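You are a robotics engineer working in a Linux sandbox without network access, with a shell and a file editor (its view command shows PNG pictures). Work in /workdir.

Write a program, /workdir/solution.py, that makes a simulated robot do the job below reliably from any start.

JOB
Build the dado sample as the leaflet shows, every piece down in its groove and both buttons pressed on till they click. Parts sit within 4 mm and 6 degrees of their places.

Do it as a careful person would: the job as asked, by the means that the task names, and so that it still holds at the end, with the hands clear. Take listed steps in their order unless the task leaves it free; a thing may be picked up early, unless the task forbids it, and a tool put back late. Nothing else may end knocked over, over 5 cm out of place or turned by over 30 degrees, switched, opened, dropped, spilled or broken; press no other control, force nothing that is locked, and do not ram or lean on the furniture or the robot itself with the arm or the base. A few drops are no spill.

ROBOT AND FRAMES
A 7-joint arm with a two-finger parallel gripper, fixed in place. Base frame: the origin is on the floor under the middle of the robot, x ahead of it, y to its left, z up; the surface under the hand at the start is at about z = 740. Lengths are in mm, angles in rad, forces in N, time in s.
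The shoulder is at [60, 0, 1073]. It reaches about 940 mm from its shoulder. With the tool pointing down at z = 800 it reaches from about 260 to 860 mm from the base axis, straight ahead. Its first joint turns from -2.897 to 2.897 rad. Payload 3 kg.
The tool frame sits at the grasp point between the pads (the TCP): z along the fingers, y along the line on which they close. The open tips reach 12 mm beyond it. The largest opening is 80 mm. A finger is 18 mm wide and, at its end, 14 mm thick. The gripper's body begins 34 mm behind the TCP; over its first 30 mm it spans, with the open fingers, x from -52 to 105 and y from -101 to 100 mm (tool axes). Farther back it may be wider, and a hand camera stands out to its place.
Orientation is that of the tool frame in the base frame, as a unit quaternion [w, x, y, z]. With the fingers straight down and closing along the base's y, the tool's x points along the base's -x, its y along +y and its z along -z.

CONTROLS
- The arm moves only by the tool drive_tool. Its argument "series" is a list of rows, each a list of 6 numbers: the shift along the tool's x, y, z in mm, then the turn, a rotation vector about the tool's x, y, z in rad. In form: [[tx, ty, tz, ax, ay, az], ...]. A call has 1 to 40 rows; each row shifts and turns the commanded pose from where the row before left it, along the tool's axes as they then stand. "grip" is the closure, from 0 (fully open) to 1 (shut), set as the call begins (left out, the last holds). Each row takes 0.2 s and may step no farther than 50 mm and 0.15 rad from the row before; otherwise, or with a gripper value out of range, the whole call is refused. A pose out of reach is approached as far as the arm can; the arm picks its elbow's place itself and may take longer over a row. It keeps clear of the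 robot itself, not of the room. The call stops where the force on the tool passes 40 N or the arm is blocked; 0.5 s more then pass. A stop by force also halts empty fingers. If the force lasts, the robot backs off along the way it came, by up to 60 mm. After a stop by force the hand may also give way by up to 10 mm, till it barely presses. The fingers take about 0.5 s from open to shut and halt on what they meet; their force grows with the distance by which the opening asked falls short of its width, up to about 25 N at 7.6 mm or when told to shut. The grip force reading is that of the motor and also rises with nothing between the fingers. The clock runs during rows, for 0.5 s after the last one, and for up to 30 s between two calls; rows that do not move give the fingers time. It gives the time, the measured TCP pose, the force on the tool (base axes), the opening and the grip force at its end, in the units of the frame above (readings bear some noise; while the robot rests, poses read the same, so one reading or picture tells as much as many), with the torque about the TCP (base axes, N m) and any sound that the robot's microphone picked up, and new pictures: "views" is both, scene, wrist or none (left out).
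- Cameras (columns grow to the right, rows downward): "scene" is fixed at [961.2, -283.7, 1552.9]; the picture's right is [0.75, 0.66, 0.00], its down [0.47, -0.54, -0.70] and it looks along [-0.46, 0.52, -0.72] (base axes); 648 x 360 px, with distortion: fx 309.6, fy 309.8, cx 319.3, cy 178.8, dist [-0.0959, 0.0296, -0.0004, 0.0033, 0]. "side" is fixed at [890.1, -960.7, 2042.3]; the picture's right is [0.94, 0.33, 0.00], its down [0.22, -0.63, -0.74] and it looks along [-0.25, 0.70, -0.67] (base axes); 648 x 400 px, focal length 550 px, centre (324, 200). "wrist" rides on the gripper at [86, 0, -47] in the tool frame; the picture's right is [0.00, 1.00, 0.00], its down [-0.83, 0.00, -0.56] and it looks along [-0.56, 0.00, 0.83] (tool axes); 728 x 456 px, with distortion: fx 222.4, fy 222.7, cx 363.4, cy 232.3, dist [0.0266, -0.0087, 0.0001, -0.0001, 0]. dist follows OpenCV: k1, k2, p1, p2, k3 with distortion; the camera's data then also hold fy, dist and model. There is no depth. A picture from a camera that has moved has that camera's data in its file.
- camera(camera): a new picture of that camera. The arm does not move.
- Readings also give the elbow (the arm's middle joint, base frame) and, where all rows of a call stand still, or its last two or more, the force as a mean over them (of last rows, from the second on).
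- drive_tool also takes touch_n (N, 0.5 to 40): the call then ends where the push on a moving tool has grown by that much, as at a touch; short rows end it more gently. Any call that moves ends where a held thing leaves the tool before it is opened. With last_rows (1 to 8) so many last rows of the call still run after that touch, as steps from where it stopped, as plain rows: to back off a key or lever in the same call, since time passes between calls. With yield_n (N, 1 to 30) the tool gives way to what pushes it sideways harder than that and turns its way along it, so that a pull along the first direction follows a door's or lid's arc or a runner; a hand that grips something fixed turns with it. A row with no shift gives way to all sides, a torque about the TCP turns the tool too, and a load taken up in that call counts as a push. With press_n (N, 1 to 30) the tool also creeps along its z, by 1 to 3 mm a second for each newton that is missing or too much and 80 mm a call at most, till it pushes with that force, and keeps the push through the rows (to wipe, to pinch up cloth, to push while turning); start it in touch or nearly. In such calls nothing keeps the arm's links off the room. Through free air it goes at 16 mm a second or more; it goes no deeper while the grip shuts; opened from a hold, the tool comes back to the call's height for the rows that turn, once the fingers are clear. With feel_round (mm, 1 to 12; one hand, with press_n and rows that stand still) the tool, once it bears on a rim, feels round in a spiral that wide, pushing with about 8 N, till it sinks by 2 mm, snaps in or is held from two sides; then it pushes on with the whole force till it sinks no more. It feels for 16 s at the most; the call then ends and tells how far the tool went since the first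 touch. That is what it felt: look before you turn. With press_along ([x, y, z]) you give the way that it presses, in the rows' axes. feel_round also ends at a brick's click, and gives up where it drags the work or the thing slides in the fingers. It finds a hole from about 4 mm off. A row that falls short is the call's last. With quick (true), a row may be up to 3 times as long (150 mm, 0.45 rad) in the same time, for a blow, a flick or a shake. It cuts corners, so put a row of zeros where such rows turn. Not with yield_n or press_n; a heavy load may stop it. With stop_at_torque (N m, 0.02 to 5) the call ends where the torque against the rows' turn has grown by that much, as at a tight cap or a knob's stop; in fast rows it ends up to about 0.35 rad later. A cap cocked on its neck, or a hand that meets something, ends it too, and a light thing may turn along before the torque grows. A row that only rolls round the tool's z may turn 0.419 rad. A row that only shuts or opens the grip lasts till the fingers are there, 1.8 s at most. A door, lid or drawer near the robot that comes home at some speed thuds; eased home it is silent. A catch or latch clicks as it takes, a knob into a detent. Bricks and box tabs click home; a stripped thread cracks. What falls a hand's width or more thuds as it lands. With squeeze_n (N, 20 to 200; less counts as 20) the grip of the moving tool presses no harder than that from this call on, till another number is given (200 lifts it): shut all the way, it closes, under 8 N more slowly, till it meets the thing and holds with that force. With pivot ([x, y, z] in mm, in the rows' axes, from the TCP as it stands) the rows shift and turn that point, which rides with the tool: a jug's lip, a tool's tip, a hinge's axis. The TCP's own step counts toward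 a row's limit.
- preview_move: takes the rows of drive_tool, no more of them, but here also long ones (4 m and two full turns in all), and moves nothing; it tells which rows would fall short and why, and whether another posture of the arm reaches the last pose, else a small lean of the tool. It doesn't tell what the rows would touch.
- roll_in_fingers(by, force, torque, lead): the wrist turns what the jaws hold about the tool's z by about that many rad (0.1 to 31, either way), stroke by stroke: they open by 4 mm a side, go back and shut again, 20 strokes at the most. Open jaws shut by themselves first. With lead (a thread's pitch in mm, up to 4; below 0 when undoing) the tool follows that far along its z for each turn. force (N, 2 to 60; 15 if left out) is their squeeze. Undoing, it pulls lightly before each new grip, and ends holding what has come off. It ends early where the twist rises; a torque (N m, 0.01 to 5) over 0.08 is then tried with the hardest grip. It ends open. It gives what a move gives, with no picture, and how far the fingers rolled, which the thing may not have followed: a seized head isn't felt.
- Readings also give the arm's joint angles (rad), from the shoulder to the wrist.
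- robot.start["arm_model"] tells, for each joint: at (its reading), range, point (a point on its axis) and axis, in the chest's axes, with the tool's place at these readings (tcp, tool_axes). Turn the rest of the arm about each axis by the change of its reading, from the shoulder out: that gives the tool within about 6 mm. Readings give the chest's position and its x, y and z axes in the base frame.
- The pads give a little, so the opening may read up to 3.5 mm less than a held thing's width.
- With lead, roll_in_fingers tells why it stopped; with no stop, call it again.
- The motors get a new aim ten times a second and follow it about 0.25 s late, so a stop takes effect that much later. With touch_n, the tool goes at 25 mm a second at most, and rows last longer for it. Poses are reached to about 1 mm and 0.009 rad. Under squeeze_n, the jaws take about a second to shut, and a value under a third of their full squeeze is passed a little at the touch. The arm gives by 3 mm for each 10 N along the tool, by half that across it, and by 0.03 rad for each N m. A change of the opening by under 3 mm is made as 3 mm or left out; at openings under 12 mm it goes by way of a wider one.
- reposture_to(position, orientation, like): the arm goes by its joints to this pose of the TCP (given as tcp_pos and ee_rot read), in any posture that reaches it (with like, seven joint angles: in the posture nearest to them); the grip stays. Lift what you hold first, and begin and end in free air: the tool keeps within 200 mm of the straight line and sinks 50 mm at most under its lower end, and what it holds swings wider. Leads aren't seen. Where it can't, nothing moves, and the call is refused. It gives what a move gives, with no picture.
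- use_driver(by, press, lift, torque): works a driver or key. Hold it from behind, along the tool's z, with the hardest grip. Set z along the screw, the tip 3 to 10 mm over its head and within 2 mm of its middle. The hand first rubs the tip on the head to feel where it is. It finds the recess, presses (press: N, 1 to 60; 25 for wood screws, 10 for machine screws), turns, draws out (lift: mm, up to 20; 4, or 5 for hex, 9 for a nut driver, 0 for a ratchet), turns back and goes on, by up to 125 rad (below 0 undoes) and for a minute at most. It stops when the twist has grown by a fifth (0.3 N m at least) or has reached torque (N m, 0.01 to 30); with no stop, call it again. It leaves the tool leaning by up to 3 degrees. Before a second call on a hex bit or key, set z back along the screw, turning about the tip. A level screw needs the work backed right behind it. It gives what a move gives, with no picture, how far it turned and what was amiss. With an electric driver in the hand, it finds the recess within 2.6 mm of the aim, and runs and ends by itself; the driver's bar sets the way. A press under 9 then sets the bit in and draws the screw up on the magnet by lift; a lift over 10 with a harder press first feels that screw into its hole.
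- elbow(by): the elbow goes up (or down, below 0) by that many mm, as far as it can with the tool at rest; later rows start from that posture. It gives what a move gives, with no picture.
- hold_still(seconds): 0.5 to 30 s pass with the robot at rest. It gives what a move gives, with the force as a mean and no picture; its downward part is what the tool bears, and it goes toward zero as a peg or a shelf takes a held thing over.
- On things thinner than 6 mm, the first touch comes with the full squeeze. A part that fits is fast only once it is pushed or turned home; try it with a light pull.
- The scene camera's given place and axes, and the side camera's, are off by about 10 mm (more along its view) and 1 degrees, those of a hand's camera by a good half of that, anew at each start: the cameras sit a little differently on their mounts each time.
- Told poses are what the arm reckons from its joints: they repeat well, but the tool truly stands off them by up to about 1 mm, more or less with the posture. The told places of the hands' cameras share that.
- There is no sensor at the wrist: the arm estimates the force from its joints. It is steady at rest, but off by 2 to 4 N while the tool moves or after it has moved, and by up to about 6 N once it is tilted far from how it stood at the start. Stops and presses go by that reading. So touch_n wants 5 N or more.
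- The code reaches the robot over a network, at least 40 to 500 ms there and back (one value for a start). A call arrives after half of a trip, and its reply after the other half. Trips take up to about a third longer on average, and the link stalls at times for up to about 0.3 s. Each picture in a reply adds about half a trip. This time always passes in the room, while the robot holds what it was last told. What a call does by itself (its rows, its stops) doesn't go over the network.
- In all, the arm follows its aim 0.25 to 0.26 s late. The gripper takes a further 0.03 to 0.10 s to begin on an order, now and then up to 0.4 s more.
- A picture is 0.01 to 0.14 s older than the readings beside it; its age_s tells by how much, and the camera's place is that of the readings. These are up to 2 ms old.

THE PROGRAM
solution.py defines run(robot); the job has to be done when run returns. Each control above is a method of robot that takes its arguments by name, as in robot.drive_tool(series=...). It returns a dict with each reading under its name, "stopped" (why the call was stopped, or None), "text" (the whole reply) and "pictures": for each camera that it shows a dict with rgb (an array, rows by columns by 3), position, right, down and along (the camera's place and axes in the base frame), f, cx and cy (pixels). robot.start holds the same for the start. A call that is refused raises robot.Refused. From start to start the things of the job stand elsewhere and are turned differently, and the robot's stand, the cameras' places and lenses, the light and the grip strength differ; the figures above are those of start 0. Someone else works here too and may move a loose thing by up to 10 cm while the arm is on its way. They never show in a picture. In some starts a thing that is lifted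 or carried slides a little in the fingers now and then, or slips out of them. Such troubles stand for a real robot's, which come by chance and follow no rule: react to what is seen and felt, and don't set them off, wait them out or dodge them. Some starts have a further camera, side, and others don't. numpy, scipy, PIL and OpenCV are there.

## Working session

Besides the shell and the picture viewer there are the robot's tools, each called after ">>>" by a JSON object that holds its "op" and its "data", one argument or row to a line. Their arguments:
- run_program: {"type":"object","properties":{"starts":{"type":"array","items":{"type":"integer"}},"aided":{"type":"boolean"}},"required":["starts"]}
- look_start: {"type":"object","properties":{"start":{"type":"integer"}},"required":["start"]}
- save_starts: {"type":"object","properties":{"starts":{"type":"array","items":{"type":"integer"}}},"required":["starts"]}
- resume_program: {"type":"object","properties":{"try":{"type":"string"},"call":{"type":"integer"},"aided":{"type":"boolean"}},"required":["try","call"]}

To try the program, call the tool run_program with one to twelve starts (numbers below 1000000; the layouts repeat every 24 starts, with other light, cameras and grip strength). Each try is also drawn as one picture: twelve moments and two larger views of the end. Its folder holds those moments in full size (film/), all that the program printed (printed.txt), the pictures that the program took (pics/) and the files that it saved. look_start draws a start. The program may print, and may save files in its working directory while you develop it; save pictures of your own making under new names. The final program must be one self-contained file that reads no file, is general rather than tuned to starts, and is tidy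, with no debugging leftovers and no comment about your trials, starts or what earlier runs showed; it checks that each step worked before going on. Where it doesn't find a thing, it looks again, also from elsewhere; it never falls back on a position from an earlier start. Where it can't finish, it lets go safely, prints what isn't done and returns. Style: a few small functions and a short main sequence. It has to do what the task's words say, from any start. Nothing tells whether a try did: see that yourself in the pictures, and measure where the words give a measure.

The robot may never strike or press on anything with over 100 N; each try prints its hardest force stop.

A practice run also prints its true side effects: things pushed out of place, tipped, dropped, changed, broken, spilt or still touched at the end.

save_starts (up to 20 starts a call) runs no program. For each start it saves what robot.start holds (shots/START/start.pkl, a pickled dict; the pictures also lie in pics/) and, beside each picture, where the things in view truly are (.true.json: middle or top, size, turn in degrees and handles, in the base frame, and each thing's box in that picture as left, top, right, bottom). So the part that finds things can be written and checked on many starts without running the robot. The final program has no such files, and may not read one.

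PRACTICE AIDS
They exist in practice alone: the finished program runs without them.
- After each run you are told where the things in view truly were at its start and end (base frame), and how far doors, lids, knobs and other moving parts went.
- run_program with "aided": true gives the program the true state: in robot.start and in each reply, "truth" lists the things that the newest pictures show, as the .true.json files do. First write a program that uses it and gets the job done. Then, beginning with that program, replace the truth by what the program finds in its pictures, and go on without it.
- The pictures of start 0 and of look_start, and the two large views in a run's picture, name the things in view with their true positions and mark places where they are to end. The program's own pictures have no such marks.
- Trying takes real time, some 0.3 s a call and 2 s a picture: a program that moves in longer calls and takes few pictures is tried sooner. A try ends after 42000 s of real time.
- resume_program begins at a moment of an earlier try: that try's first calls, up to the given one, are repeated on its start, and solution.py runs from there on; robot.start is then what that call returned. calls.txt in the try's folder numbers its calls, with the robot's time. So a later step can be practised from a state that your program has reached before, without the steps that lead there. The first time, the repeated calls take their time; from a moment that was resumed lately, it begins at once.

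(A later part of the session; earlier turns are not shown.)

```bash
cd /workdir; cat src/j_work.py src/k_main.py
```

```text
# ---------------------------------------------------------------- looking round

SURVEY = [(0, -90, 6, 90), (-360, -80, 18, 90), (-340, -20, 7, 0), (-100, -80, 16, -90), (130, -20, 32, 90),
          (340, -20, 7, 180), (360, -80, 18, 90)]  # x and y of what is looked at, the camera's lean and its bearing
OTHER_VIEWS = sorted(itertools.product((0, 15, -15, 30), (0, 30, -30, 60, -60, 100, -100, 140, -140, 180), (0, 50, 100, 180)),
                     key=lambda change: np.abs(change) @ (2, 1, 0.7))
STORE = {SKIRTING: -92, SHOE: -136, TOP_RAIL: -184, CHAIR_RAIL: -238.5}
UNSEEN = Boxes.of([(*TABLE_SPAN[:4], 0, 260)])


class Trouble(Exception):
    """Something didn't go as planned."""


def demand(condition, complaint):
    if not condition:
        raise Trouble(complaint)


def bearing_of(way):
    return np.degrees(np.arctan2(way[1], way[0]))


class Scout:
    """Takes the hand's camera round and keeps the bench's account of things true."""

    def __init__(self, robot):
        self.arm, self.held, self.grasp = Arm(robot), None, None
        pictures = [Picture(data, self.arm.pose, 80) for data in robot.start["pictures"].values()]
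        self.bench = Bench(spot_board(pictures)[0], pictures)

    def hazards(self):
        """All that stands about, with much, little and no room round each loose part in case it has been moved."""
        loose = [apply(part.pose, part.kind.shape.corners) for part in self.bench.loose(self.held)]
        return [Boxes.join([self.bench.boxes(self.held),
                            Boxes.of([np.c_[corners.min(0) - (room, room, 0), corners.max(0) + (room, room, 0)] for corners in loose if room])])
                for room in (90, 30, 0)]

    def aim(self, target, lean, bearing, distance, hazards, hiders=NOTHING):
        """Points the camera at a target from about that side, or from as near to that as the arm can get."""
        arm = self.arm
        for boxes, (tip, turn, further) in itertools.product((hiders, NOTHING), OTHER_VIEWS):
            tool = arm.looking(target, lean + tip, bearing + turn, distance + further)
            hand = hand_boxes(80).at(tool)
            if min(hand.gap(hazards[0]), hand.gap(ROBOT_FOOT)) < 25 or boxes.hides(apply(tool, arm.camera[:3, 3]), target[None])[0]:
                continue
            if arm.joints.strain(arm.joints.posture(tool)) < 0.7 and arm.travel(tool, hazards):
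                return True
        return False

    def survey(self, turn=0):
        """Pictures of the whole table from well above it."""
        kit = self.bench.kit
        hazards = [UNSEEN.at(kit).grown(-less) for less in (0, 70)] + self.hazards() * bool(self.bench.parts)
        self.arm.grip(80)
        pictures = [self.arm.picture() for x, y, lean, bearing in SURVEY
                    if self.aim(apply(kit, (x, y, 0)), lean, bearing + turn + bearing_of(kit[:3, 0]), 430, hazards)]
        demand(len(pictures) > 2, "the arm can't get round the table")
        return pictures

    def find_kit(self):
        """Finds the board, and from its edges how the camera really sits. Gives the pictures that this took."""
        for turn in (0, 25, -25):
            pictures = self.survey(turn)
            rough = spot_board(pictures)[0]
            mount, kit, merit = max((calibrate(pictures, rough @ frame(y * Y)) for y in (-15, 0, 15)), key=lambda fit: fit[2])
            self.bench = Bench(kit, pictures)
            LOG(self, 'kit', None, None, len(pictures), '%.2f' % merit, delta(np.eye(4), mount), delta(rough, kit))
            if merit > 0.2:
                self.arm.mount = mount
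                for picture in pictures:
                    picture.pose = picture.pose @ mount
                return pictures
        raise Trouble("the board isn't to be seen")

    def take_stock(self):
        """Finds the leaflet and the parts, and has a closer look at those that don't show well."""
        pictures, doubtful = self.find_kit(), []
        bench = self.bench
        bench.parts = [Part(BEADBOARD, bench.kit @ frame((x, y, 0))) for x in (-RACK_X, RACK_X) for y in RACK_YS]
        for kind in (LEAFLET, SKIRTING, CHAIR_RAIL, TOP_RAIL, SHOE, POST, POST, PLINTH, PLINTH, BUTTON, BUTTON):
            part = Part(kind, bench.kit @ frame(STORE[kind] * Y) if kind in STORE else None)
            (sure, part.pose), part.pictures = search(bench, part, pictures, bench.spots(kind), 4), pictures
            bench.parts.append(part)
            if sure < LIKELY + 0.3 and kind is not LEAFLET:
                doubtful.append(part)
            LOG(self, 'stock', None, part, '%.1f' % sure, where(self, kind, part.pose))
        LOG(self, 'survey', pictures, None)
        self.locate_all(doubtful)

    def locate_all(self, parts):
        """Parts that aren't found now are looked for again when they are needed."""
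        for part in parts:
            try:
                self.locate(part)
            except Trouble as trouble:
                print("Going on:", trouble)

    def look(self, near_base=False):
        """A picture whose place has been set right by the kit's edges in it, and the tool's place with it."""
        picture, bench = self.arm.picture(), self.bench
        if self.held:
            self.held.pose = picture.tool @ self.grasp
        self.arm.drift = bench.register(picture, near_base, self.held)
        picture.move(self.arm.drift)
        if self.held:
            self.held.pose = picture.tool @ self.grasp
        return picture

    def locate(self, part):
        """Finds the part from close by and from three sides, looking further afield if it has gone."""
        bench, distance = self.bench, 150 + 0.35 * part.kind.shape.size.max()
        self.arm.grip(80)
        for turn in (0, 25, -25, 40):
            if part.pose is None:
                sure, part.pose = search(bench, part, self.survey(turn), bench.spots(part.kind), 5)
                LOG(self, 'sought', None, part, '%.1f' % sure, where(self, part.kind, part.pose))
            was, spots = part.middle, bench.spots(part.kind)
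            part.pictures = [self.look() for side in (-70, 0, 70)
                             if self.aim(was, 25, bearing_of(was) + side + turn, distance, self.hazards(), bench.boxes(part))]
            near = spots[np.linalg.norm((spots - was)[:, :2], axis=1) < 170]
            sure, part.pose = search(bench, part, part.pictures, near, 3) if part.pictures else (0, part.pose)
            LOG(self, 'locate', part.pictures, part, '%.1f' % sure, where(self, part.kind, part.pose), 'moved %.1f' % np.linalg.norm(part.middle - was))
            if sure < LIKELY:
                part.pose = None
            elif np.linalg.norm(part.middle - was) < 40:
                part.pose, part.checked = part.kind.unrolled(part.pose), part.checked + 1
                return
        raise Trouble(f"a {part.kind.name} isn't to be found")

    def make_sure(self, part):
        """Locates a part that is lost, or that looks much the same either way up and hasn't been seen from close by."""
        if part.pose is None or part.kind in (PLINTH, CHAIR_RAIL, BUTTON) and not part.checked:
            self.locate(part)

    def look_at_held(self, near_base, slack=0.35):
        """Finds how the part sits between the pads. False if it doesn't show."""
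        picture, part = self.look(near_base), self.held
        merit, pose = in_hand(self.bench, part, picture, slack)
        change = delta(np.eye(4), inv(picture.tool) @ pose @ inv(self.grasp))  # DEV
        if merit > 0.22:
            part.pose, self.grasp = pose, inv(picture.tool) @ pose
        LOG(self, 'held', picture, part, '%.2f' % merit, change, self.bench.note, 'base %.2f' % self.bench.merit, delta(np.eye(4), self.bench.own), delta(picture.tool, self.arm.told))
        return merit > 0.22

    def find_base(self):
        """Looks whether the base is still where it was."""
        bench = self.bench
        for distance in (420, 260):
            if self.aim(apply(bench.base, 30 * Z), 25, bearing_of(bench.base[:3, 1]), distance, self.hazards()):
                self.look(True)
                LOG(self, 'base', None, None, '%.2f' % bench.merit, delta(bench.kit, bench.base))


# ---------------------------------------------------------------- the work

PECKS = [(0.5 * k ** 0.5 * np.sin(2.4 * k), 0.5 * k ** 0.5 * np.cos(2.4 * k), 0) for k in (0, *range(2, 18))]  # a sunflower


def squared(grasp, planned):
    """The part's pose in the hand once the pads have centred it and laid it flat."""
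    off = grasp @ inv(planned)
    return frame(off[:3, 3] * (1, 0, 1), rotvec(off) * Y) @ planned


class Builder(Scout):
    """Moves the parts."""

    def go(self, tool):
        load = self.held.kind.shape.bulk.at(self.grasp) if self.held else NOTHING
        hazards = self.hazards() + [self.bench.boxes(self.held).grown(-10)]
        demand(self.arm.travel(tool, hazards, load), self.arm.reply["stopped"] or "there is no way for the arm")

    def lower(self, by, force=6):
        """Goes straight down, till something is touched at the latest."""
        steps = between(self.arm.pose, shifted(self.arm.pose, -by * Z), 1.5)
        self.arm.drive(steps[:4] + steps[4:-7:3] + steps[4:][-7:], touch_n=force)
        self.check_hold()

    def check_hold(self):
        demand(not self.held or self.arm.opening > self.held.kind.shape.size.min() - 4, "a part has left the fingers")

    def clearance(self, part, tool):
        """How far the tool has to be raised for the fingers to be well above the part."""
        return max(45, part.boxes.corners()[:, 2].max() + 20 - finger_boxes(40).at(tool).corners()[:, 2].min())

    def hover(self, part, move):
        """Goes over the part and looks again. False if it isn't as the move takes it to be."""
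        planned, tool = part.pose, part.pose @ move.like @ move.hold.tool
        self.go(shifted(tool, self.clearance(part, tool) * Z))
        picture = self.look()
        _, pose = fitted(self.bench, part, planned, [*part.pictures, picture], (6, 4, 3, 2, 1.5))
        near = shown(part.kind.shape, pose, [picture], self.bench.boxes(part))
        LOG(self, 'hover', picture, part, '%.2f %.2f' % (_, near), delta(planned, pose))
        if near < 0.25 / 3 ** part.checked - 0.01:
            self.locate(part)
            return False
        part.pose, part.pictures = pose, [*part.pictures, picture]
        return part.kind.same(pose, planned, 5)

    def pick(self, part, move):
        arm, hold = self.arm, move.hold
        part.pose = part.pose @ move.like
        tool = part.pose @ hold.tool
        part.misses.append(tool)
        arm.grip(room_for(tool, hold.width, self.bench.boxes(part))[0])
        along_pads = unit(Z - tool[2, 1] * tool[:3, 1])
        arm.settle(shifted(tool, (self.clearance(part, tool) - 12) * along_pads), within=0.6)
        arm.drive([*between(arm.pose, tool), tool], touch_n=6)
        LOG(self, 'down', None, part, delta(tool, arm.pose), arm.reply['stopped'], '%.1f' % arm.opening)
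        demand(apart(arm.pose, tool)[0] < 2.5, f"the fingers don't get round the {part.kind.name}")
        arm.grip(0)
        LOG(self, 'grip', None, part, delta(tool, arm.pose), '%.1f' % arm.opening, arm.reply['gripper_force'])
        demand(abs(arm.opening - hold.width + 1) < 3.5, f"the fingers have missed the {part.kind.name}")
        part.pictures, part.misses = [], []
        self.held, self.grasp = part, squared(inv(arm.pose) @ part.pose, inv(hold.tool))
        demand(arm.rise(30), f"the {part.kind.name} doesn't come up")

    def underside(self, place):
        """The corners, in the tool's frame, that the held part stands on at that place."""
        corners = self.held.kind.shape.corners
        heights = apply(place, corners)[:, 2]
        return apply(self.grasp, corners[heights < heights.min() + 1])

    def heights(self, place):
        """How far these corners are above that place."""
        corners = self.underside(place)
        return (apply(self.arm.pose, corners) - apply(place @ inv(self.grasp), corners))[:, 2]

    def come_over(self, place, height, within):
        self.arm.settle(shifted(place, height * Z) @ inv(self.grasp), self.underside(place), within)

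    def carry(self, place, height, near_base):
        self.go(shifted(place, height * Z) @ inv(self.grasp))
        self.check_hold()
        shows = self.look_at_held(near_base, 0.8)
        hand = hand_boxes(self.arm.opening).at(place @ inv(self.grasp))
        demand((shows or self.held.kind is BUTTON or not near_base) and hand.gap(self.bench.boxes(self.held)) > -2.5,
               f"the {self.held.kind.name} has slid too far in the fingers")

    def put_down(self, place):
        self.carry(place, 25, False)
        self.come_over(place, 10, 0.6)
        self.lower(self.heights(place).min() + 6)
        LOG(self, 'floor', None, self.held, delta(place, self.arm.pose @ self.grasp), bool(self.arm.reply['stopped']))
        demand(self.heights(place).min() < 9, f"the {self.held.kind.name} doesn't get down to its rest")
        self.let_go()

    def enter(self, seat, mouth, stop, pecks):
        """Takes the held part through a mouth down to a stop (heights above its seat) by small tries. Gives the one that went."""
        arm, part, base = self.arm, self.held, self.bench
        for peck in pecks:
            height = self.heights(base.base @ seat).min()
            if height < mouth + 6:
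                arm.drive([shifted(arm.pose, (mouth + 9 - height) * Z)])
                self.look_at_held(True)
            place = base.base @ seat
            self.lower(self.heights(place).min() - mouth - 4)
            self.come_over(place @ frame(peck), mouth + 2.5, 0.25)
            before = delta(place, arm.pose @ self.grasp)  # DEV
            self.lower(mouth + 2.5 - (stop or -4))
            touched = arm.reply['stopped']  # DEV
            if part.kind.long:
                self.look_at_held(True)
            LOG(self, 'peck', None, part, mouth, np.round(peck[:2], 1), before, '->', delta(place, arm.pose @ self.grasp), '%.1f' % self.heights(place).max(), bool(touched))
            if self.heights(place).max() < min(stop + 6 if stop else 10, mouth - 2.5):
                return peck
        raise Trouble(f"the {part.kind.name} doesn't go in")

    def insert(self, place, mouths):
        """Carries the held part over its place on the base, takes it down through the mouths above that, and lets go."""
        seat, pecks = inv(self.bench.base) @ place, PECKS
        self.carry(place, mouths[0] + 22, True)
        for mouth, stop in zip(mouths, [mouth + 5 for mouth in mouths[1:]] + [0]):
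            went = self.enter(seat, mouth, stop, pecks)
            pecks = sorted(PECKS, key=lambda peck: peck != went)
        lever = (self.arm.pose[:3, 3] - place[:3, 3]) @ place[:3, 0]
        if abs(lever) > 30:  # draws a rail's far end off the groove's rim, should it ride there
            self.arm.drive([shifted(self.arm.pose, np.sign(lever) * by * place[:3, 0] + 0.5 * Z) for by in (1, 2, 2, 0.8, 0.8)])
        self.let_go()

    def let_go(self):
        arm, part = self.arm, self.held
        part.pose, part.checked, self.held = arm.pose @ self.grasp, 0, None
        arm.grip(room_for(arm.pose, arm.opening + 0.5, self.bench.boxes(part))[0])
        arm.rise(self.clearance(part, arm.pose))

    def shove(self, shove):
        """Slides a part that the fingers can't get round, by pushing it or with the fingertips pressed on it."""
        arm = self.arm
        arm.grip(shove.opening)
        self.go(shifted(shove.tool, 45 * Z))
        self.look()
        arm.settle(shifted(shove.tool, 12 * Z), within=0.6)
        arm.drive(between(arm.pose, shifted(shove.tool, -shove.press * Z), 1), touch_n=6)
        force = dict(press_n=shove.press, press_along=(-arm.pose[2, :3]).tolist()) if shove.press else dict(touch_n=12)
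        arm.drive(between(arm.pose, shifted(arm.pose, shove.shift), 2), **force)
        LOG(self, 'shove', None, None, shove.press, shove.shift, delta(shove.tool, arm.pose), arm.reply['stopped'])
        arm.drive([shifted(arm.pose, 4 * (Z if shove.press else -unit(shove.shift)))])
        arm.rise(50)

    def rake(self, stroke):
        """Slides a part that is beyond the hand's reach with the far end of the held rail, and puts the rail down."""
        arm = self.arm
        self.carry(stroke.place, 25, False)
        self.come_over(stroke.place, 0, 1)
        LOG(self, 'set', self.look(), self.held, delta(stroke.place, arm.pose @ self.grasp), arm.reply['stopped'])
        arm.drive(between(arm.pose, shifted(arm.pose, stroke.shift), 4), touch_n=12)
        LOG(self, 'rake', self.look(), self.held, stroke.shift, delta(stroke.place, arm.pose @ self.grasp), arm.reply['stopped'])
        arm.drive([shifted(arm.pose, -8 * unit(stroke.shift))])
        self.check_hold()
        self.set_down()

    def slide(self, part, planner, goals, rests):
        """Shifts a part that can't be taken where it lies, and finds it again."""
        slide = planner.first_shove(goals, rests) or next((
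            stroke for stroke in planner.strokes(goals, rests)
            if self.take(stroke.rake, [(stroke.place, 0)], pinned=(part,), holds=[stroke.hold])), None)
        demand(slide, f"there is no way to take the {part.kind.name}")
        if self.held:
            self.rake(slide)
        else:
            self.shove(slide)
        part.pose = shifted(part.pose, 0.8 * slide.shift)
        self.locate(part)

    def park(self, part, keep_clear=NOTHING, pinned=()):
        """Puts a part aside, the same way up, and outside the room before the base if it can. False if there is no way."""
        self.make_sure(part)
        rests = [(rest, cost + extra) for room, extra in ((WORK_ROOM.at(self.bench.kit), 0), (NOTHING, 8))
                 for rest, cost in rests_for(self.bench, part, Boxes.join([keep_clear, room])) if rest[2, :3] @ part.pose[2, :3] > 0.8]
        move = self.take(part, rests, 0, keep_clear, pinned)
        if move:
            self.put_down(move.place)
        return bool(move)

    def take(self, part, goals, mouth=0, keep_clear=NOTHING, pinned=(), holds=()):
        """Picks a part up so that it can go to one of the goals, and gives that move.

        It goes by way of rests if need be, and moves aside what is in the way, but for the pinned.
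        """
        bench, stuck = self.bench, []
        for _ in range(14):
            self.make_sure(part)
            planner = Planner(self.arm.joints, bench, part, bench.loose(part, *pinned, *stuck), mouth, holds)
            rests = rests_for(bench, part, keep_clear)
            move = planner.first_move(part.pose, goals, rests)
            LOG(self, 'plan', None, part, move and plan_words(self, part, move))
            if not move and pinned:
                return None
            if not move and not part.checked:
                self.locate(part)
            elif not move:
                self.slide(part, planner, goals, rests)
            elif move.blockers:
                if not self.park(move.blockers[0], Boxes.join([keep_clear, move.room.grown(15)]), (*pinned, part)):
                    stuck.append(move.blockers[0])
            elif self.hover(part, move):
                self.pick(part, move)
                if move.last:
                    return move
                self.put_down(move.place)
        raise Trouble(f"the {part.kind.name} doesn't get to its place")

    def remote(self, part):
        """Whether a small part lies where the work will bar the way to it, or a button at arm's length."""
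        return part.pose is not None and (part.kind in (PLINTH, BUTTON) and BEHIND.at(self.bench.kit).hides(TABLE_Z * Z, part.middle[None])[0]
                                          or part.kind is BUTTON and np.linalg.norm(part.middle[:2]) > 820)

    def fetch(self, part):
        """Brings such a part to the front before the work begins."""
        for _ in range(3):
            if self.remote(part):
                try:
                    self.park(part)
                except Trouble as trouble:
                    print("Trying again:", trouble)
                    self.recover()

    def set_down(self):
        """Puts the held part on a rest, or else on whatever is under it."""
        arm, part = self.arm, self.held
        arm.rise(30)
        rest = Planner(arm.joints, self.bench, part, holds=[Hold(inv(self.grasp), arm.opening, 0)]).best_rest(rests_for(self.bench, part))
        try:
            demand(rest is not None, "there is no rest")
            self.put_down(rest)
        except Trouble:
            if arm.opening > 5:
                arm.drive(between(arm.pose, shifted(arm.pose, -400 * Z)), touch_n=6)
                self.let_go()

    def recover(self):
        """Gets the hand free after some trouble, and finds what it has lost."""
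        if self.held and self.arm.opening > 5:
            self.set_down()
        lost, self.held = self.held, None
        self.arm.grip(max(self.arm.opening, 20))
        self.arm.rise(60)
        if lost:
            self.seek_dropped(lost)

    def seek_dropped(self, part):
        """Finds where a part has landed, looking first under the hand, and whatever it has knocked away."""
        bench, part.pose, part.checked = self.bench, self.arm.pose @ self.grasp, 0
        floor = ground(bench.boxes(part), part.middle[None])[0]
        part.pose = shifted(part.pose, (floor - part.boxes.corners()[:, 2].min()) * Z)
        near = [other for other in bench.loose(part) if other.boxes.gap(part.boxes, 130) < 130]
        self.locate_all([part])
        self.locate_all([other for other in near if judged(bench, other, other.pose, Clues(bench, other, part.pictures))[0] < LIKELY])

    def stand_up(self, button):
        """Turns a button that lies on its head or its side onto its foot."""
        for _ in range(5):
            if not button.checked:
                self.locate(button)
            if button.pose[2, 2] > 0.8:
                return
            self.put_down(self.take(button, next_faces(self.bench, button)).place)
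        raise Trouble("a button won't stand up")

    def press(self, home, clicks):
        """Presses a button on with the shut fingers, harder each time, till there has been one more click."""
        arm, top = self.arm, apply(home, BUTTON.shape.size[2] * Z)
        tools = [tips_at(top, turned(Z, bearing_of(home[:3, 0]) + yaw) @ turned(Y, 180 + lean), 0)
                 for yaw in range(0, 360, 90) for lean in (0, 12, -12, 24, -24)]
        tool = min(tools, key=lambda T: arm.joints.strain(arm.joints.posture(shifted(T, 45 * Z))) + 40 * T[2, 2] + apart(T, arm.pose)[1] / 200)
        arm.grip(0)
        self.go(shifted(tool, 25 * Z))
        for force in (15, 26, 40):
            if arm.clicks == clicks:
                arm.settle(shifted(tool, 10 * Z), within=0.6)
                arm.drive(between(arm.pose, shifted(tool, -29 * Z), 1.1), touch_n=force)
                LOG(self, 'press', None, None, force, delta(tool, arm.pose), arm.reply['ft_force'], arm.reply.get('heard'))
                arm.rise(12)
        arm.rise(45)
        demand(arm.clicks > clicks, "a button doesn't click")

    def sits(self, part, home):
        """Whether the part is seen to be down in its place, rather than riding on a rim with one end or both."""
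        bench, shape = self.bench, part.kind.shape
        for side in (None, 0, 35, -35)[int(part.kind.long):]:
            if side is not None:
                self.aim(part.middle, 50, bearing_of(bench.base[:3, 1]) + side, 150 + shape.size[0] / 5, self.hazards())
            picture, hiders, fits = self.look(True), bench.boxes(part), []
            for up, tip, roll in [(0, 0, 0), (4, 1, 0), (4, -1, 0), (8, 0, 0)] + [(2.5, 0, 0.37), (2.5, 0, -0.37)] * (part.kind is SHOE):
                pose = home @ frame(up * Z, (roll, tip * 8 / max(shape.size[0], 200), 0))
                pose = align([(shape, pose)], [picture], hiders, frame(part.middle), [0.7] * 3 + [0.01] * 3, (5, 4, 3, 2, 1.5)) @ pose
                fits.append((shown(shape, pose, [picture], hiders) - 0.004 * up, pose))
            merit, pose = max(fits, key=lambda fit: fit[0])
            LOG(self, 'after', picture, part, side, '%.2f' % merit, delta(home, pose), *('%.2f' % fit[0] for fit in fits), 'base %.2f' % bench.merit, delta(bench.kit, bench.base))
            if merit > 0.3 and part.kind.down_in(pose, home):
                return True
        return False

    def fit(self, kind, foot, mouths):
        """One step of the leaflet."""
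        bench, clicks = self.bench, self.arm.clicks

        def home():
            return bench.base @ frame(foot)
        part = min((p for p in bench.parts if p.kind is kind and not p.seated),
                   key=lambda p: 1e4 if p.pose is None else np.linalg.norm(p.middle - home()[:3, 3]))
        for attempt in range(9):
            try:
                if attempt:
                    self.find_base()
                    self.locate(part)
                if not attempt or not kind.down_in(part.pose, home() @ frame(2.5 * (kind is BUTTON) * Z)):
                    if kind is BUTTON:
                        self.stand_up(part)
                    self.insert(self.take(part, [(home() @ like, 0) for like in kind.alike], mouths[0]).place, mouths)
                    demand(kind is BUTTON or self.sits(part, min((home() @ like for like in kind.alike), key=lambda T: apart(T, part.pose)[1])),
                           f"the {kind.name} doesn't sit in its place")
                if kind is BUTTON:
                    self.press(home(), clicks)
                part.pose, part.seated = home(), True
                return
            except Trouble as trouble:
                print("Trying again:", trouble)
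                self.recover()
        raise Trouble(f"the {kind.name} can't be fitted")


def run(robot):
    builder, to_do = Builder(robot), list(STEPS)
    try:
        builder.take_stock()
        for part in builder.bench.parts:
            builder.fetch(part)
        while to_do:
            builder.fit(*to_do[0])
            to_do.pop(0)
        print("The sample is built and both buttons have clicked.")
    except Exception as trouble:
        print(f"Giving up, as {trouble}. Not fitted:", ", ".join(kind.name for kind, _, _ in to_do))
        __import__('traceback').print_exc(limit=-4, file=__import__('sys').stdout)  # DEV
        if builder.held:
            builder.set_down()
    builder.arm.rise(80)
    builder.arm.grip(80)
```

```bash
cd /workdir; cat src/a_geom.py src/b_shapes.py src/b2_kit.py src/b3_parts.py
```

```text
"""Builds the dado sample in the leaflet's order.

The hand's camera finds the kit and each part by laying models of their edges on its pictures. A planner chooses a hold
for each part, with regrasps where one hold won't do. Each part is measured again in the fingers, lowered into its groove
by touch and seen to sit; the buttons are pressed till they click. What is dropped or moved is looked for and taken again.
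"""
import functools
import itertools
from collections import namedtuple

import cv2
import numpy as np
from numpy.linalg import inv
from scipy import ndimage
from scipy.spatial import ConvexHull, cKDTree
from scipy.spatial.transform import Rotation

X, Y, Z = np.eye(3)


# ---------------------------------------------------------------- geometry

def unit(v):
    return v / np.linalg.norm(v, axis=-1, keepdims=True)


def frame(pos=(0, 0, 0), rot=None):
    """A 4x4 pose from a position and a rotation (matrix or rotation vector)."""
    T = np.eye(4)
    T[:3, 3] = pos
    if rot is not None:
        rot = np.asarray(rot, float)
        T[:3, :3] = rot if rot.ndim == 2 else cv2.Rodrigues(rot)[0]
    return T


def turned(axis, degrees):
    return frame(rot=np.radians(degrees) * np.asarray(axis, float))


def shifted(T, by):
    return frame(by) @ T


def apply(T, points):
    return np.asarray(points, float) @ T[:3, :3].T + T[:3, 3]


def rotvec(R):
    return Rotation.from_matrix(R[:3, :3]).as_rotvec()


def apart(A, B):
    """Distance (mm) and angle (degrees) between two poses."""
    return np.linalg.norm(A[:3, 3] - B[:3, 3]), np.degrees(np.linalg.norm(rotvec(inv(A) @ B)))


def between(A, B, mm=4.0, degrees=0.7):
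    """Poses along the straight way from A (left out) to B."""
    dist, angle = apart(A, B)
    n = int(max(1, np.ceil(dist / mm), np.ceil(angle / degrees)))
    turn = rotvec(inv(A) @ B)
    return [frame(A[:3, 3] + (B[:3, 3] - A[:3, 3]) * k, (A @ frame(rot=turn * k))[:3, :3])
            for k in np.arange(1, n + 1) / n]


class Boxes:
    """A set of oriented boxes: middles c, axes R and half sizes h."""

    def __init__(self, c, R, h):
        self.c, self.R, self.h = c, R, h

    @staticmethod
    def of(spans):
        """From rows of (x0, x1, y0, y1, z0, z1)."""
        s = np.array(spans, float).reshape(-1, 3, 2)
        return Boxes(s.mean(2), np.tile(np.eye(3), (len(s), 1, 1)), np.ptp(s, axis=2) / 2)

    @staticmethod
    def join(sets):
        sets = [Boxes.of([])] + list(sets)
        return Boxes(*(np.concatenate([getattr(s, k) for s in sets]) for k in "cRh"))

    def at(self, T):
        return Boxes(apply(T, self.c), T[:3, :3] @ self.R, self.h)

    def take(self, which):
        return Boxes(self.c[which], self.R[which], self.h[which])

    def grown(self, by):
        return Boxes(self.c, self.R, self.h + by)

    def corners(self):
        signs = np.array(list(itertools.product((-1, 1), repeat=3)))
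        return (self.c[:, None] + np.einsum("bij,bkj->bki", self.R, signs * self.h[:, None])).reshape(-1, 3)

    def local(self, points):
        return np.einsum("bji,nbj->nbi", self.R, points[:, None] - self.c)

    def depth(self, points):
        """How far each point lies outside the boxes (below 0: inside)."""
        return (np.abs(self.local(points)) - self.h).max(2).min(1, initial=1e3)

    def hides(self, eye, points, slack=0.6):
        """Which points have a box between them and the eye."""
        way, to_box = points - eye, self.c - eye
        reach = np.linalg.norm(way, axis=1)
        n, b = np.nonzero((to_box ** 2).sum(1) - (way @ to_box.T / reach[:, None]) ** 2 < (self.h ** 2).sum(1))
        start, way = self.local(eye[None])[0][b], np.einsum("nji,nj->ni", self.R[b], way[n]) + 1e-9
        low, high = (-self.h[b] - start) / way, (self.h[b] - start) / way
        inside = np.minimum(np.maximum(low, high).min(1), 1) - np.maximum(np.minimum(low, high).max(1), 0)
        return np.bincount(n[inside * reach[n] > slack], minlength=len(points)) > 0

    def gap(self, other, far=30.0):
        """The least distance to other boxes by separating axes (below 0: overlap), far at most."""
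        spread = [np.einsum("bij,bj->bi", np.abs(s.R), s.h) for s in (self, other)]
        i, j = np.nonzero((np.abs(self.c[:, None] - other.c) - spread[0][:, None] - spread[1] < far).all(2))
        if not len(i):
            return far
        A, B = self.R[i].transpose(0, 2, 1), other.R[j].transpose(0, 2, 1)
        axes = np.concatenate([A, B, np.cross(A[:, :, None], B[:, None]).reshape(-1, 9, 3)], 1)
        size = np.linalg.norm(axes, axis=2)
        span = np.abs(axes @ (self.c[i] - other.c[j])[:, :, None])
        span -= np.abs(axes @ self.R[i]) @ self.h[i][:, :, None] + np.abs(axes @ other.R[j]) @ other.h[j][:, :, None]
        return min(far, np.where(size > 1e-3, span[:, :, 0] / np.maximum(size, 1e-3), -1e9).max(1).min())


NOTHING = Boxes.of([])


# ---------------------------------------------------------------- shapes

def carve(spans, cuts):
    """Boxes that are left of the spans when the cuts are taken out."""
    spans = [np.array(s, float).reshape(3, 2) for s in spans]
    for cut in np.array(cuts, float).reshape(-1, 3, 2):
        left = []
        for s in spans:
            if (np.minimum(s[:, 1], cut[:, 1]) <= np.maximum(s[:, 0], cut[:, 0])).any():
                left.append(s)
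                continue
            for axis, end in itertools.product((2, 1, 0), (0, 1)):
                if s[axis, 0] < cut[axis, end] < s[axis, 1]:
                    left.append(s.copy())
                    left[-1][axis, 1 - end] = s[axis, end] = cut[axis, end]
        spans = left
    return spans


def along_edge(a, b, pitch):
    n = int(np.clip(np.linalg.norm(b - a) / pitch, 1, 36))
    return a + (b - a) * ((np.arange(n) + 0.5) / n)[:, None]


def prism(profile, half):
    """Corners of a (y, z) profile drawn out along x."""
    return [(x, y, z) for x in (-half, half) for y, z in profile]


def lathe(profile, sides=20):
    """Corners of a (radius, z) profile turned about z."""
    return [(r * np.cos(a), r * np.sin(a), z) for r, z in profile for a in np.arange(sides) * 2 * np.pi / sides]


class Shape:
    """A thing made of boxes less cuts, of convex hulls, and of round holes (x, y, z, radius, facing) drawn on it.

    It keeps points on its edges, each with the edge's way and the normals of the two faces that meet there.
    """

    def __init__(self, spans=(), cuts=(), hulls=(), holes=(), pitch=3.0, bulk=None):
        self.solid = Boxes.of(carve(spans, cuts))
        self.bulk = Boxes.join([self.solid, Boxes.of(bulk or [np.c_[np.min(h, 0), np.max(h, 0)] for h in hulls])])
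        rows = [*self._box_edges([*spans, *cuts], pitch), *self._hull_edges(hulls, pitch), *self._rims(holes)]
        self.points, self.ways, self.face_a, self.face_b = np.array(rows).transpose(1, 0, 2)
        self.crease = (self.face_a * self.face_b).sum(1) < 0.77
        self.corners = np.concatenate([self.solid.corners(), *hulls])
        self.corners = self.corners[ConvexHull(self.corners).vertices]
        self.low, self.high = self.corners.min(0), self.corners.max(0)
        self.middle, self.size = (self.low + self.high) / 2, self.high - self.low

    def _box_edges(self, spans, pitch):
        quarters = np.array([(1, 1), (1, -1), (-1, -1), (-1, 1)])
        for s, k in itertools.product(np.array(spans, float).reshape(-1, 3, 2), range(3)):
            i, j = (k + 1) % 3, (k + 2) % 3
            across = np.eye(3)[[i, j]]
            for corner in itertools.product(s[i], s[j]):
                ends = np.array(corner) @ across + np.outer(s[k], np.eye(3)[k])
                for p in along_edge(*ends, pitch):
                    filled = self.solid.depth(p + 0.2 * quarters @ across) < 1e-6
                    if filled.sum() % 2:
                        out = -quarters[filled].sum(0)
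                        yield p, np.eye(3)[k], out[0] * across[0], out[1] * across[1]

    def _hull_edges(self, hulls, pitch):
        for corners in hulls:
            hull = ConvexHull(corners)
            for f, k in itertools.product(range(len(hull.simplices)), range(3)):
                g = hull.neighbors[f, k]
                normals = hull.equations[[f, g], :3]
                if f < g and normals[0] @ normals[1] < 0.9999:
                    a, b = hull.points[np.delete(hull.simplices[f], k)]
                    points = along_edge(a, b, pitch)
                    yield from ((p, unit(b - a), *normals) for p in points[self.solid.depth(points) > 0.1])

    @staticmethod
    def _rims(holes):
        for (x, y, z, r, facing), a in itertools.product(holes, np.arange(16) * np.pi / 8):
            out = np.array([np.cos(a), np.sin(a), 0])
            yield (x, y, z) + r * out, np.cross(Z, out), facing * Z, np.zeros(3)

    def facing(self, eye, index):
        """Those of the indexed edge points that show as an edge to an eye given in the shape's frame."""
        to_eye = unit(eye - self.points[index])
        a, b = (to_eye * self.face_a[index]).sum(1), (to_eye * self.face_b[index]).sum(1)
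        return index[np.where(self.crease[index], np.maximum(a, b) > 0.05, a * b < 0)]


# ---------------------------------------------------------------- the kit (mm; x along the base, y to its back, z up from the board)

def both_ends(span):
    return [span, (-span[1], -span[0], *span[2:])]


TABLE_Z, BOARD_THICK = 740.0, 12.0
RACK_X, RACK_YS = 265.0, (-200, -140, -80, -20)
BOARD_SPAN = (-430, 430, -265, 65, -BOARD_THICK, 0)
TABLE_SPAN = (-610, 610, -322, 505, -BOARD_THICK - 40, -BOARD_THICK)
BOARD = Shape([BOARD_SPAN])
FITTINGS = Shape(
    [BOARD_SPAN, *both_ends((235, 295, -225, 25, 0, 18)), *both_ends((334.5, 386.5, -98, -62, 0, 14)),
     *both_ends((334.5, 386.5, -16, 36, 0, 22))],
    [*[s for y in RACK_YS for s in both_ends((244, 286, y - 6.6, y + 6.6, 0, 18))],
     *both_ends((344.2, 376.6, -88.6, -71.4, 0, 14)), *both_ends((351, 370, -2.6, 22.6, 0, 22))], pitch=4,
    bulk=both_ends((98, 122, -85.4, -79, 0, 13)) + both_ends((98, 122, -105, -98.6, 0, 13)))
BASE = Shape(
    [(-185, 185, -55, 40, 0, 30)],
    [(-146.5, 146.5, -6.6, 6.6, 18, 30), (-136.8, 136.8, -23, -9.8, 20, 30), (-133.8, 133.8, -41, -25.8, 25, 30),
     *both_ends((146.5, 165.5, -12.5, 12.5, 8, 30)), *both_ends((139.9, 172.1, -35.6, -18.4, 20, 30))], pitch=3)


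class Kind:
    """A sort of part. Its origin is the middle of its foot, z is up and its front looks to -y.

    spots: x, y and z values of where the pads may sit. alike: turns that leave it as it was.
    flips: turns after which it fills about the same room. faces: the ways in which it comes to rest.
    ends: the ways in which it only just stands.
    """

    def __init__(self, name, colour, shape, spots=(), alike=(), lean=None):
        self.name, self.colour, self.shape, self.spots, self.round = name, colour, shape, spots, len(alike) > 1
        self.long = shape.size[0] > 100
        self.alike, self.flips = [np.eye(4)] + [self.about_middle(turn) for turn in alike], [np.eye(4)]
        for R in () if lean else Rotation.create_group("O").as_matrix():
            flip = self.about_middle(frame(rot=R))
            if np.abs(np.abs(R) @ shape.size - shape.size).max() < 6.5 and not any(self.same(flip, f) for f in self.flips):
                self.flips.append(flip)
        ups = [turned(X, lean)] if lean else [turned(X, a) for a in (0, 90, 180, 270)] + [turned(Y, 90), turned(Y, 270)]
        self.faces = [up[:3, :3] for up in ups if lean or self.round or self.footing(up) > 1 / 12]
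        self.ends = [up[:3, :3] for up in ups if self.long and 1 / 25 < self.footing(up) <= 1 / 12]

    def footing(self, turn):
        """The angle by which the part, put down turned like this, may be tipped before it falls over."""
        corners = apply(turn, self.shape.corners - self.shape.middle)
        foot = corners[corners[:, 2] < corners[:, 2].min() + 0.1, :2]
        margin = min(*foot.max(0), *-foot.min(0))
        return (margin > 3.5) * margin / corners[:, 2].max()

    def same(self, A, B, mm=3.0, degrees=10.0):
        """Whether two poses of such a part are as good as one."""
        A, B = (T @ frame(self.shape.middle) for T in (A, B))
        if self.round:
            return apart(A, B)[0] < mm and A[:3, 2] @ B[:3, 2] > np.cos(np.radians(degrees))
        return any(np.less(apart(A @ frame(rot=like[:3, :3]), B), (mm, degrees)).all() for like in self.alike)

    def down_in(self, pose, home):
        """Whether a part in this pose is at home with all of its foot."""
        rise = (apply(pose, self.shape.corners) - home[:3, 3]) @ home[:3, 2]
        return self.same(pose, home, 4, 6) and rise.max() < self.shape.size[2] + 3

    def unrolled(self, pose):
        """The same pose, with a round part that lies on its side turned so that its x axis is level."""
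        on_side = self.round and abs(pose[2, 2]) < 0.8
        return pose @ turned(Z, on_side * np.degrees(np.arctan2(-pose[2, 0], pose[2, 1])))

    def about_middle(self, turn):
        return frame(self.shape.middle) @ turn @ frame(-self.shape.middle)


SHOE = Kind("shoe moulding", "cream",
            Shape(hulls=[prism([(7, 0), (-7, 0), (-7, 9), (-4.4, 14.4), (1.6, 18.3), (7, 19)], 133)], pitch=1.5),
            ((52, -52, 80, -80), (-3.5,), (15.5, 11)))
SKIRTING = Kind("skirting board", "green",
                Shape(hulls=[prism([(6, 0), (-6, 0), (-6, 38.3), (2, 48), (6, 48)], 136)], pitch=1.5,
                      bulk=[(-136, 136, -6, 6, 0, 41), (-136, 136, -3.8, 6, 41, 44.5), (-136, 136, -1, 6, 44.5, 48)]),
                ((55, -55, 85, -85), (-4.5, 4.5), (35, 24)))
POST = Kind("post", "cream",
            Shape([(-18, 18, -15, 15, 22, 150), (-9, 9, -12, 12, 0, 22)], both_ends((9, 18, -6.5, 6.5, 22, 150)),
                  [lathe([(5, 150), (5, 175.5), (3, 178)])], pitch=2),
            ((0, -10, 10, -17, 17), (0, -7, 7, -14, 14), (144, 120, 95, 65, 40, 26)), [turned(Z, 180)])
PLINTH = Kind("plinth block", "green",
              Shape(hulls=[prism([(6, 0), (-6, 0)], 13.5) + prism([(8, 2), (-8, 2), (-8, 59), (8, 59)], 15.5)
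                           + prism([(5, 62), (-5, 62)], 12.3)], pitch=2),
              ((0, -7, 7, -15, 15), (0, -4, 4, -7.5, 7.5), (52, 56, 44, 31, 18, 7)), [turned(Z, 180)])
BEADBOARD = Kind("beadboard", "green",
                 Shape([(-20.2, 6, -6, 6, 0, 122), (6, 15.2, -4.3, 4.3, 0, 122), (15.2, 20.2, -1.9, 1.9, 0, 122)],
                       [(-20.2, -14.7, -2.6, 2.6, 0, 122)],
                       [[(x, side * y, z) for x, y in ((7.6, 6), (12, 6), (15.1, 4.2)) for side in (-1, 1) for z in (0, 122)]], pitch=2),
                 ((-2, -7, 4, -16, 11), (0, -4, 4, -7.5, 7.5), (108, 115, 96, 80, 61, 119)), [turned(X, 180)])
TOP_RAIL = Kind("top rail", "cream",
                Shape([(-136.5, 136.5, -12, 12, 0, 28), (-145, 145, -5.5, 5.5, 14, 28)], [(-136.5, 136.5, -6.6, 6.6, 0, 10)],
                      pitch=2),
                ((55, -55, 85, -85), (-4, 4), (17, 21, 9)), [turned(Z, 180)])
CHAIR_RAIL = Kind("chair rail", "green",
                  Shape(hulls=[prism([(18, 0), (-17, 0), (-28, 9.3), (-28, 14.3), (-23.7, 18), (18, 18)], 185)],
                        holes=[(x, 0, z, 5.8, up) for x in (-156, 156) for z, up in ((18, 1), (0, -1))]),
                  ((0,), (-5,), (12, 15, 18, 20, 6, 0)))
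BUTTON = Kind("button", "red",
              Shape(hulls=[lathe([(11, 0), (11, 12.6), (10.6, 13.6), (7.4, 16.9), (6.5, 17.3)])], holes=[(0, 0, 0, 5, -1)]),
              ((0,), (0, -3, 3, -6, 6), (11.5, 14, 6.5, 3, 16.5, 0, -3)), [turned(Z, angle) for angle in range(30, 360, 30)])
LEAFLET = Kind("leaflet", "paper", Shape([(-210, 210, 0, 297, -2, 0), (-2, 2, -6, 0, -2, 0)], pitch=10), lean=60)


# The leaflet's steps: what, where its foot belongs, and the heights above that at which it enters something.
STEPS = [(SHOE, (0, -33.4, 25), (5,)), (SKIRTING, (0, -16.4, 20), (10,)),
         *[(POST, (x, 0, 8), (38, 22)) for x in (-156, 156)], *[(PLINTH, (x, -27, 20), (138, 10)) for x in (-156, 156)],
         (BEADBOARD, (-126, 0, 18), (140, 12)), *[(BEADBOARD, (x, 0, 18), (122, 12)) for x in range(-90, 91, 36)],
         (BEADBOARD, (126, 0, 18), (140, 122, 12)), (TOP_RAIL, (0, 0, 130), (28, 14)), (CHAIR_RAIL, (0, 0, 158), (28,)),
         *[(BUTTON, (x, 0, 176), (10,)) for x in (-156, 156)]]
```

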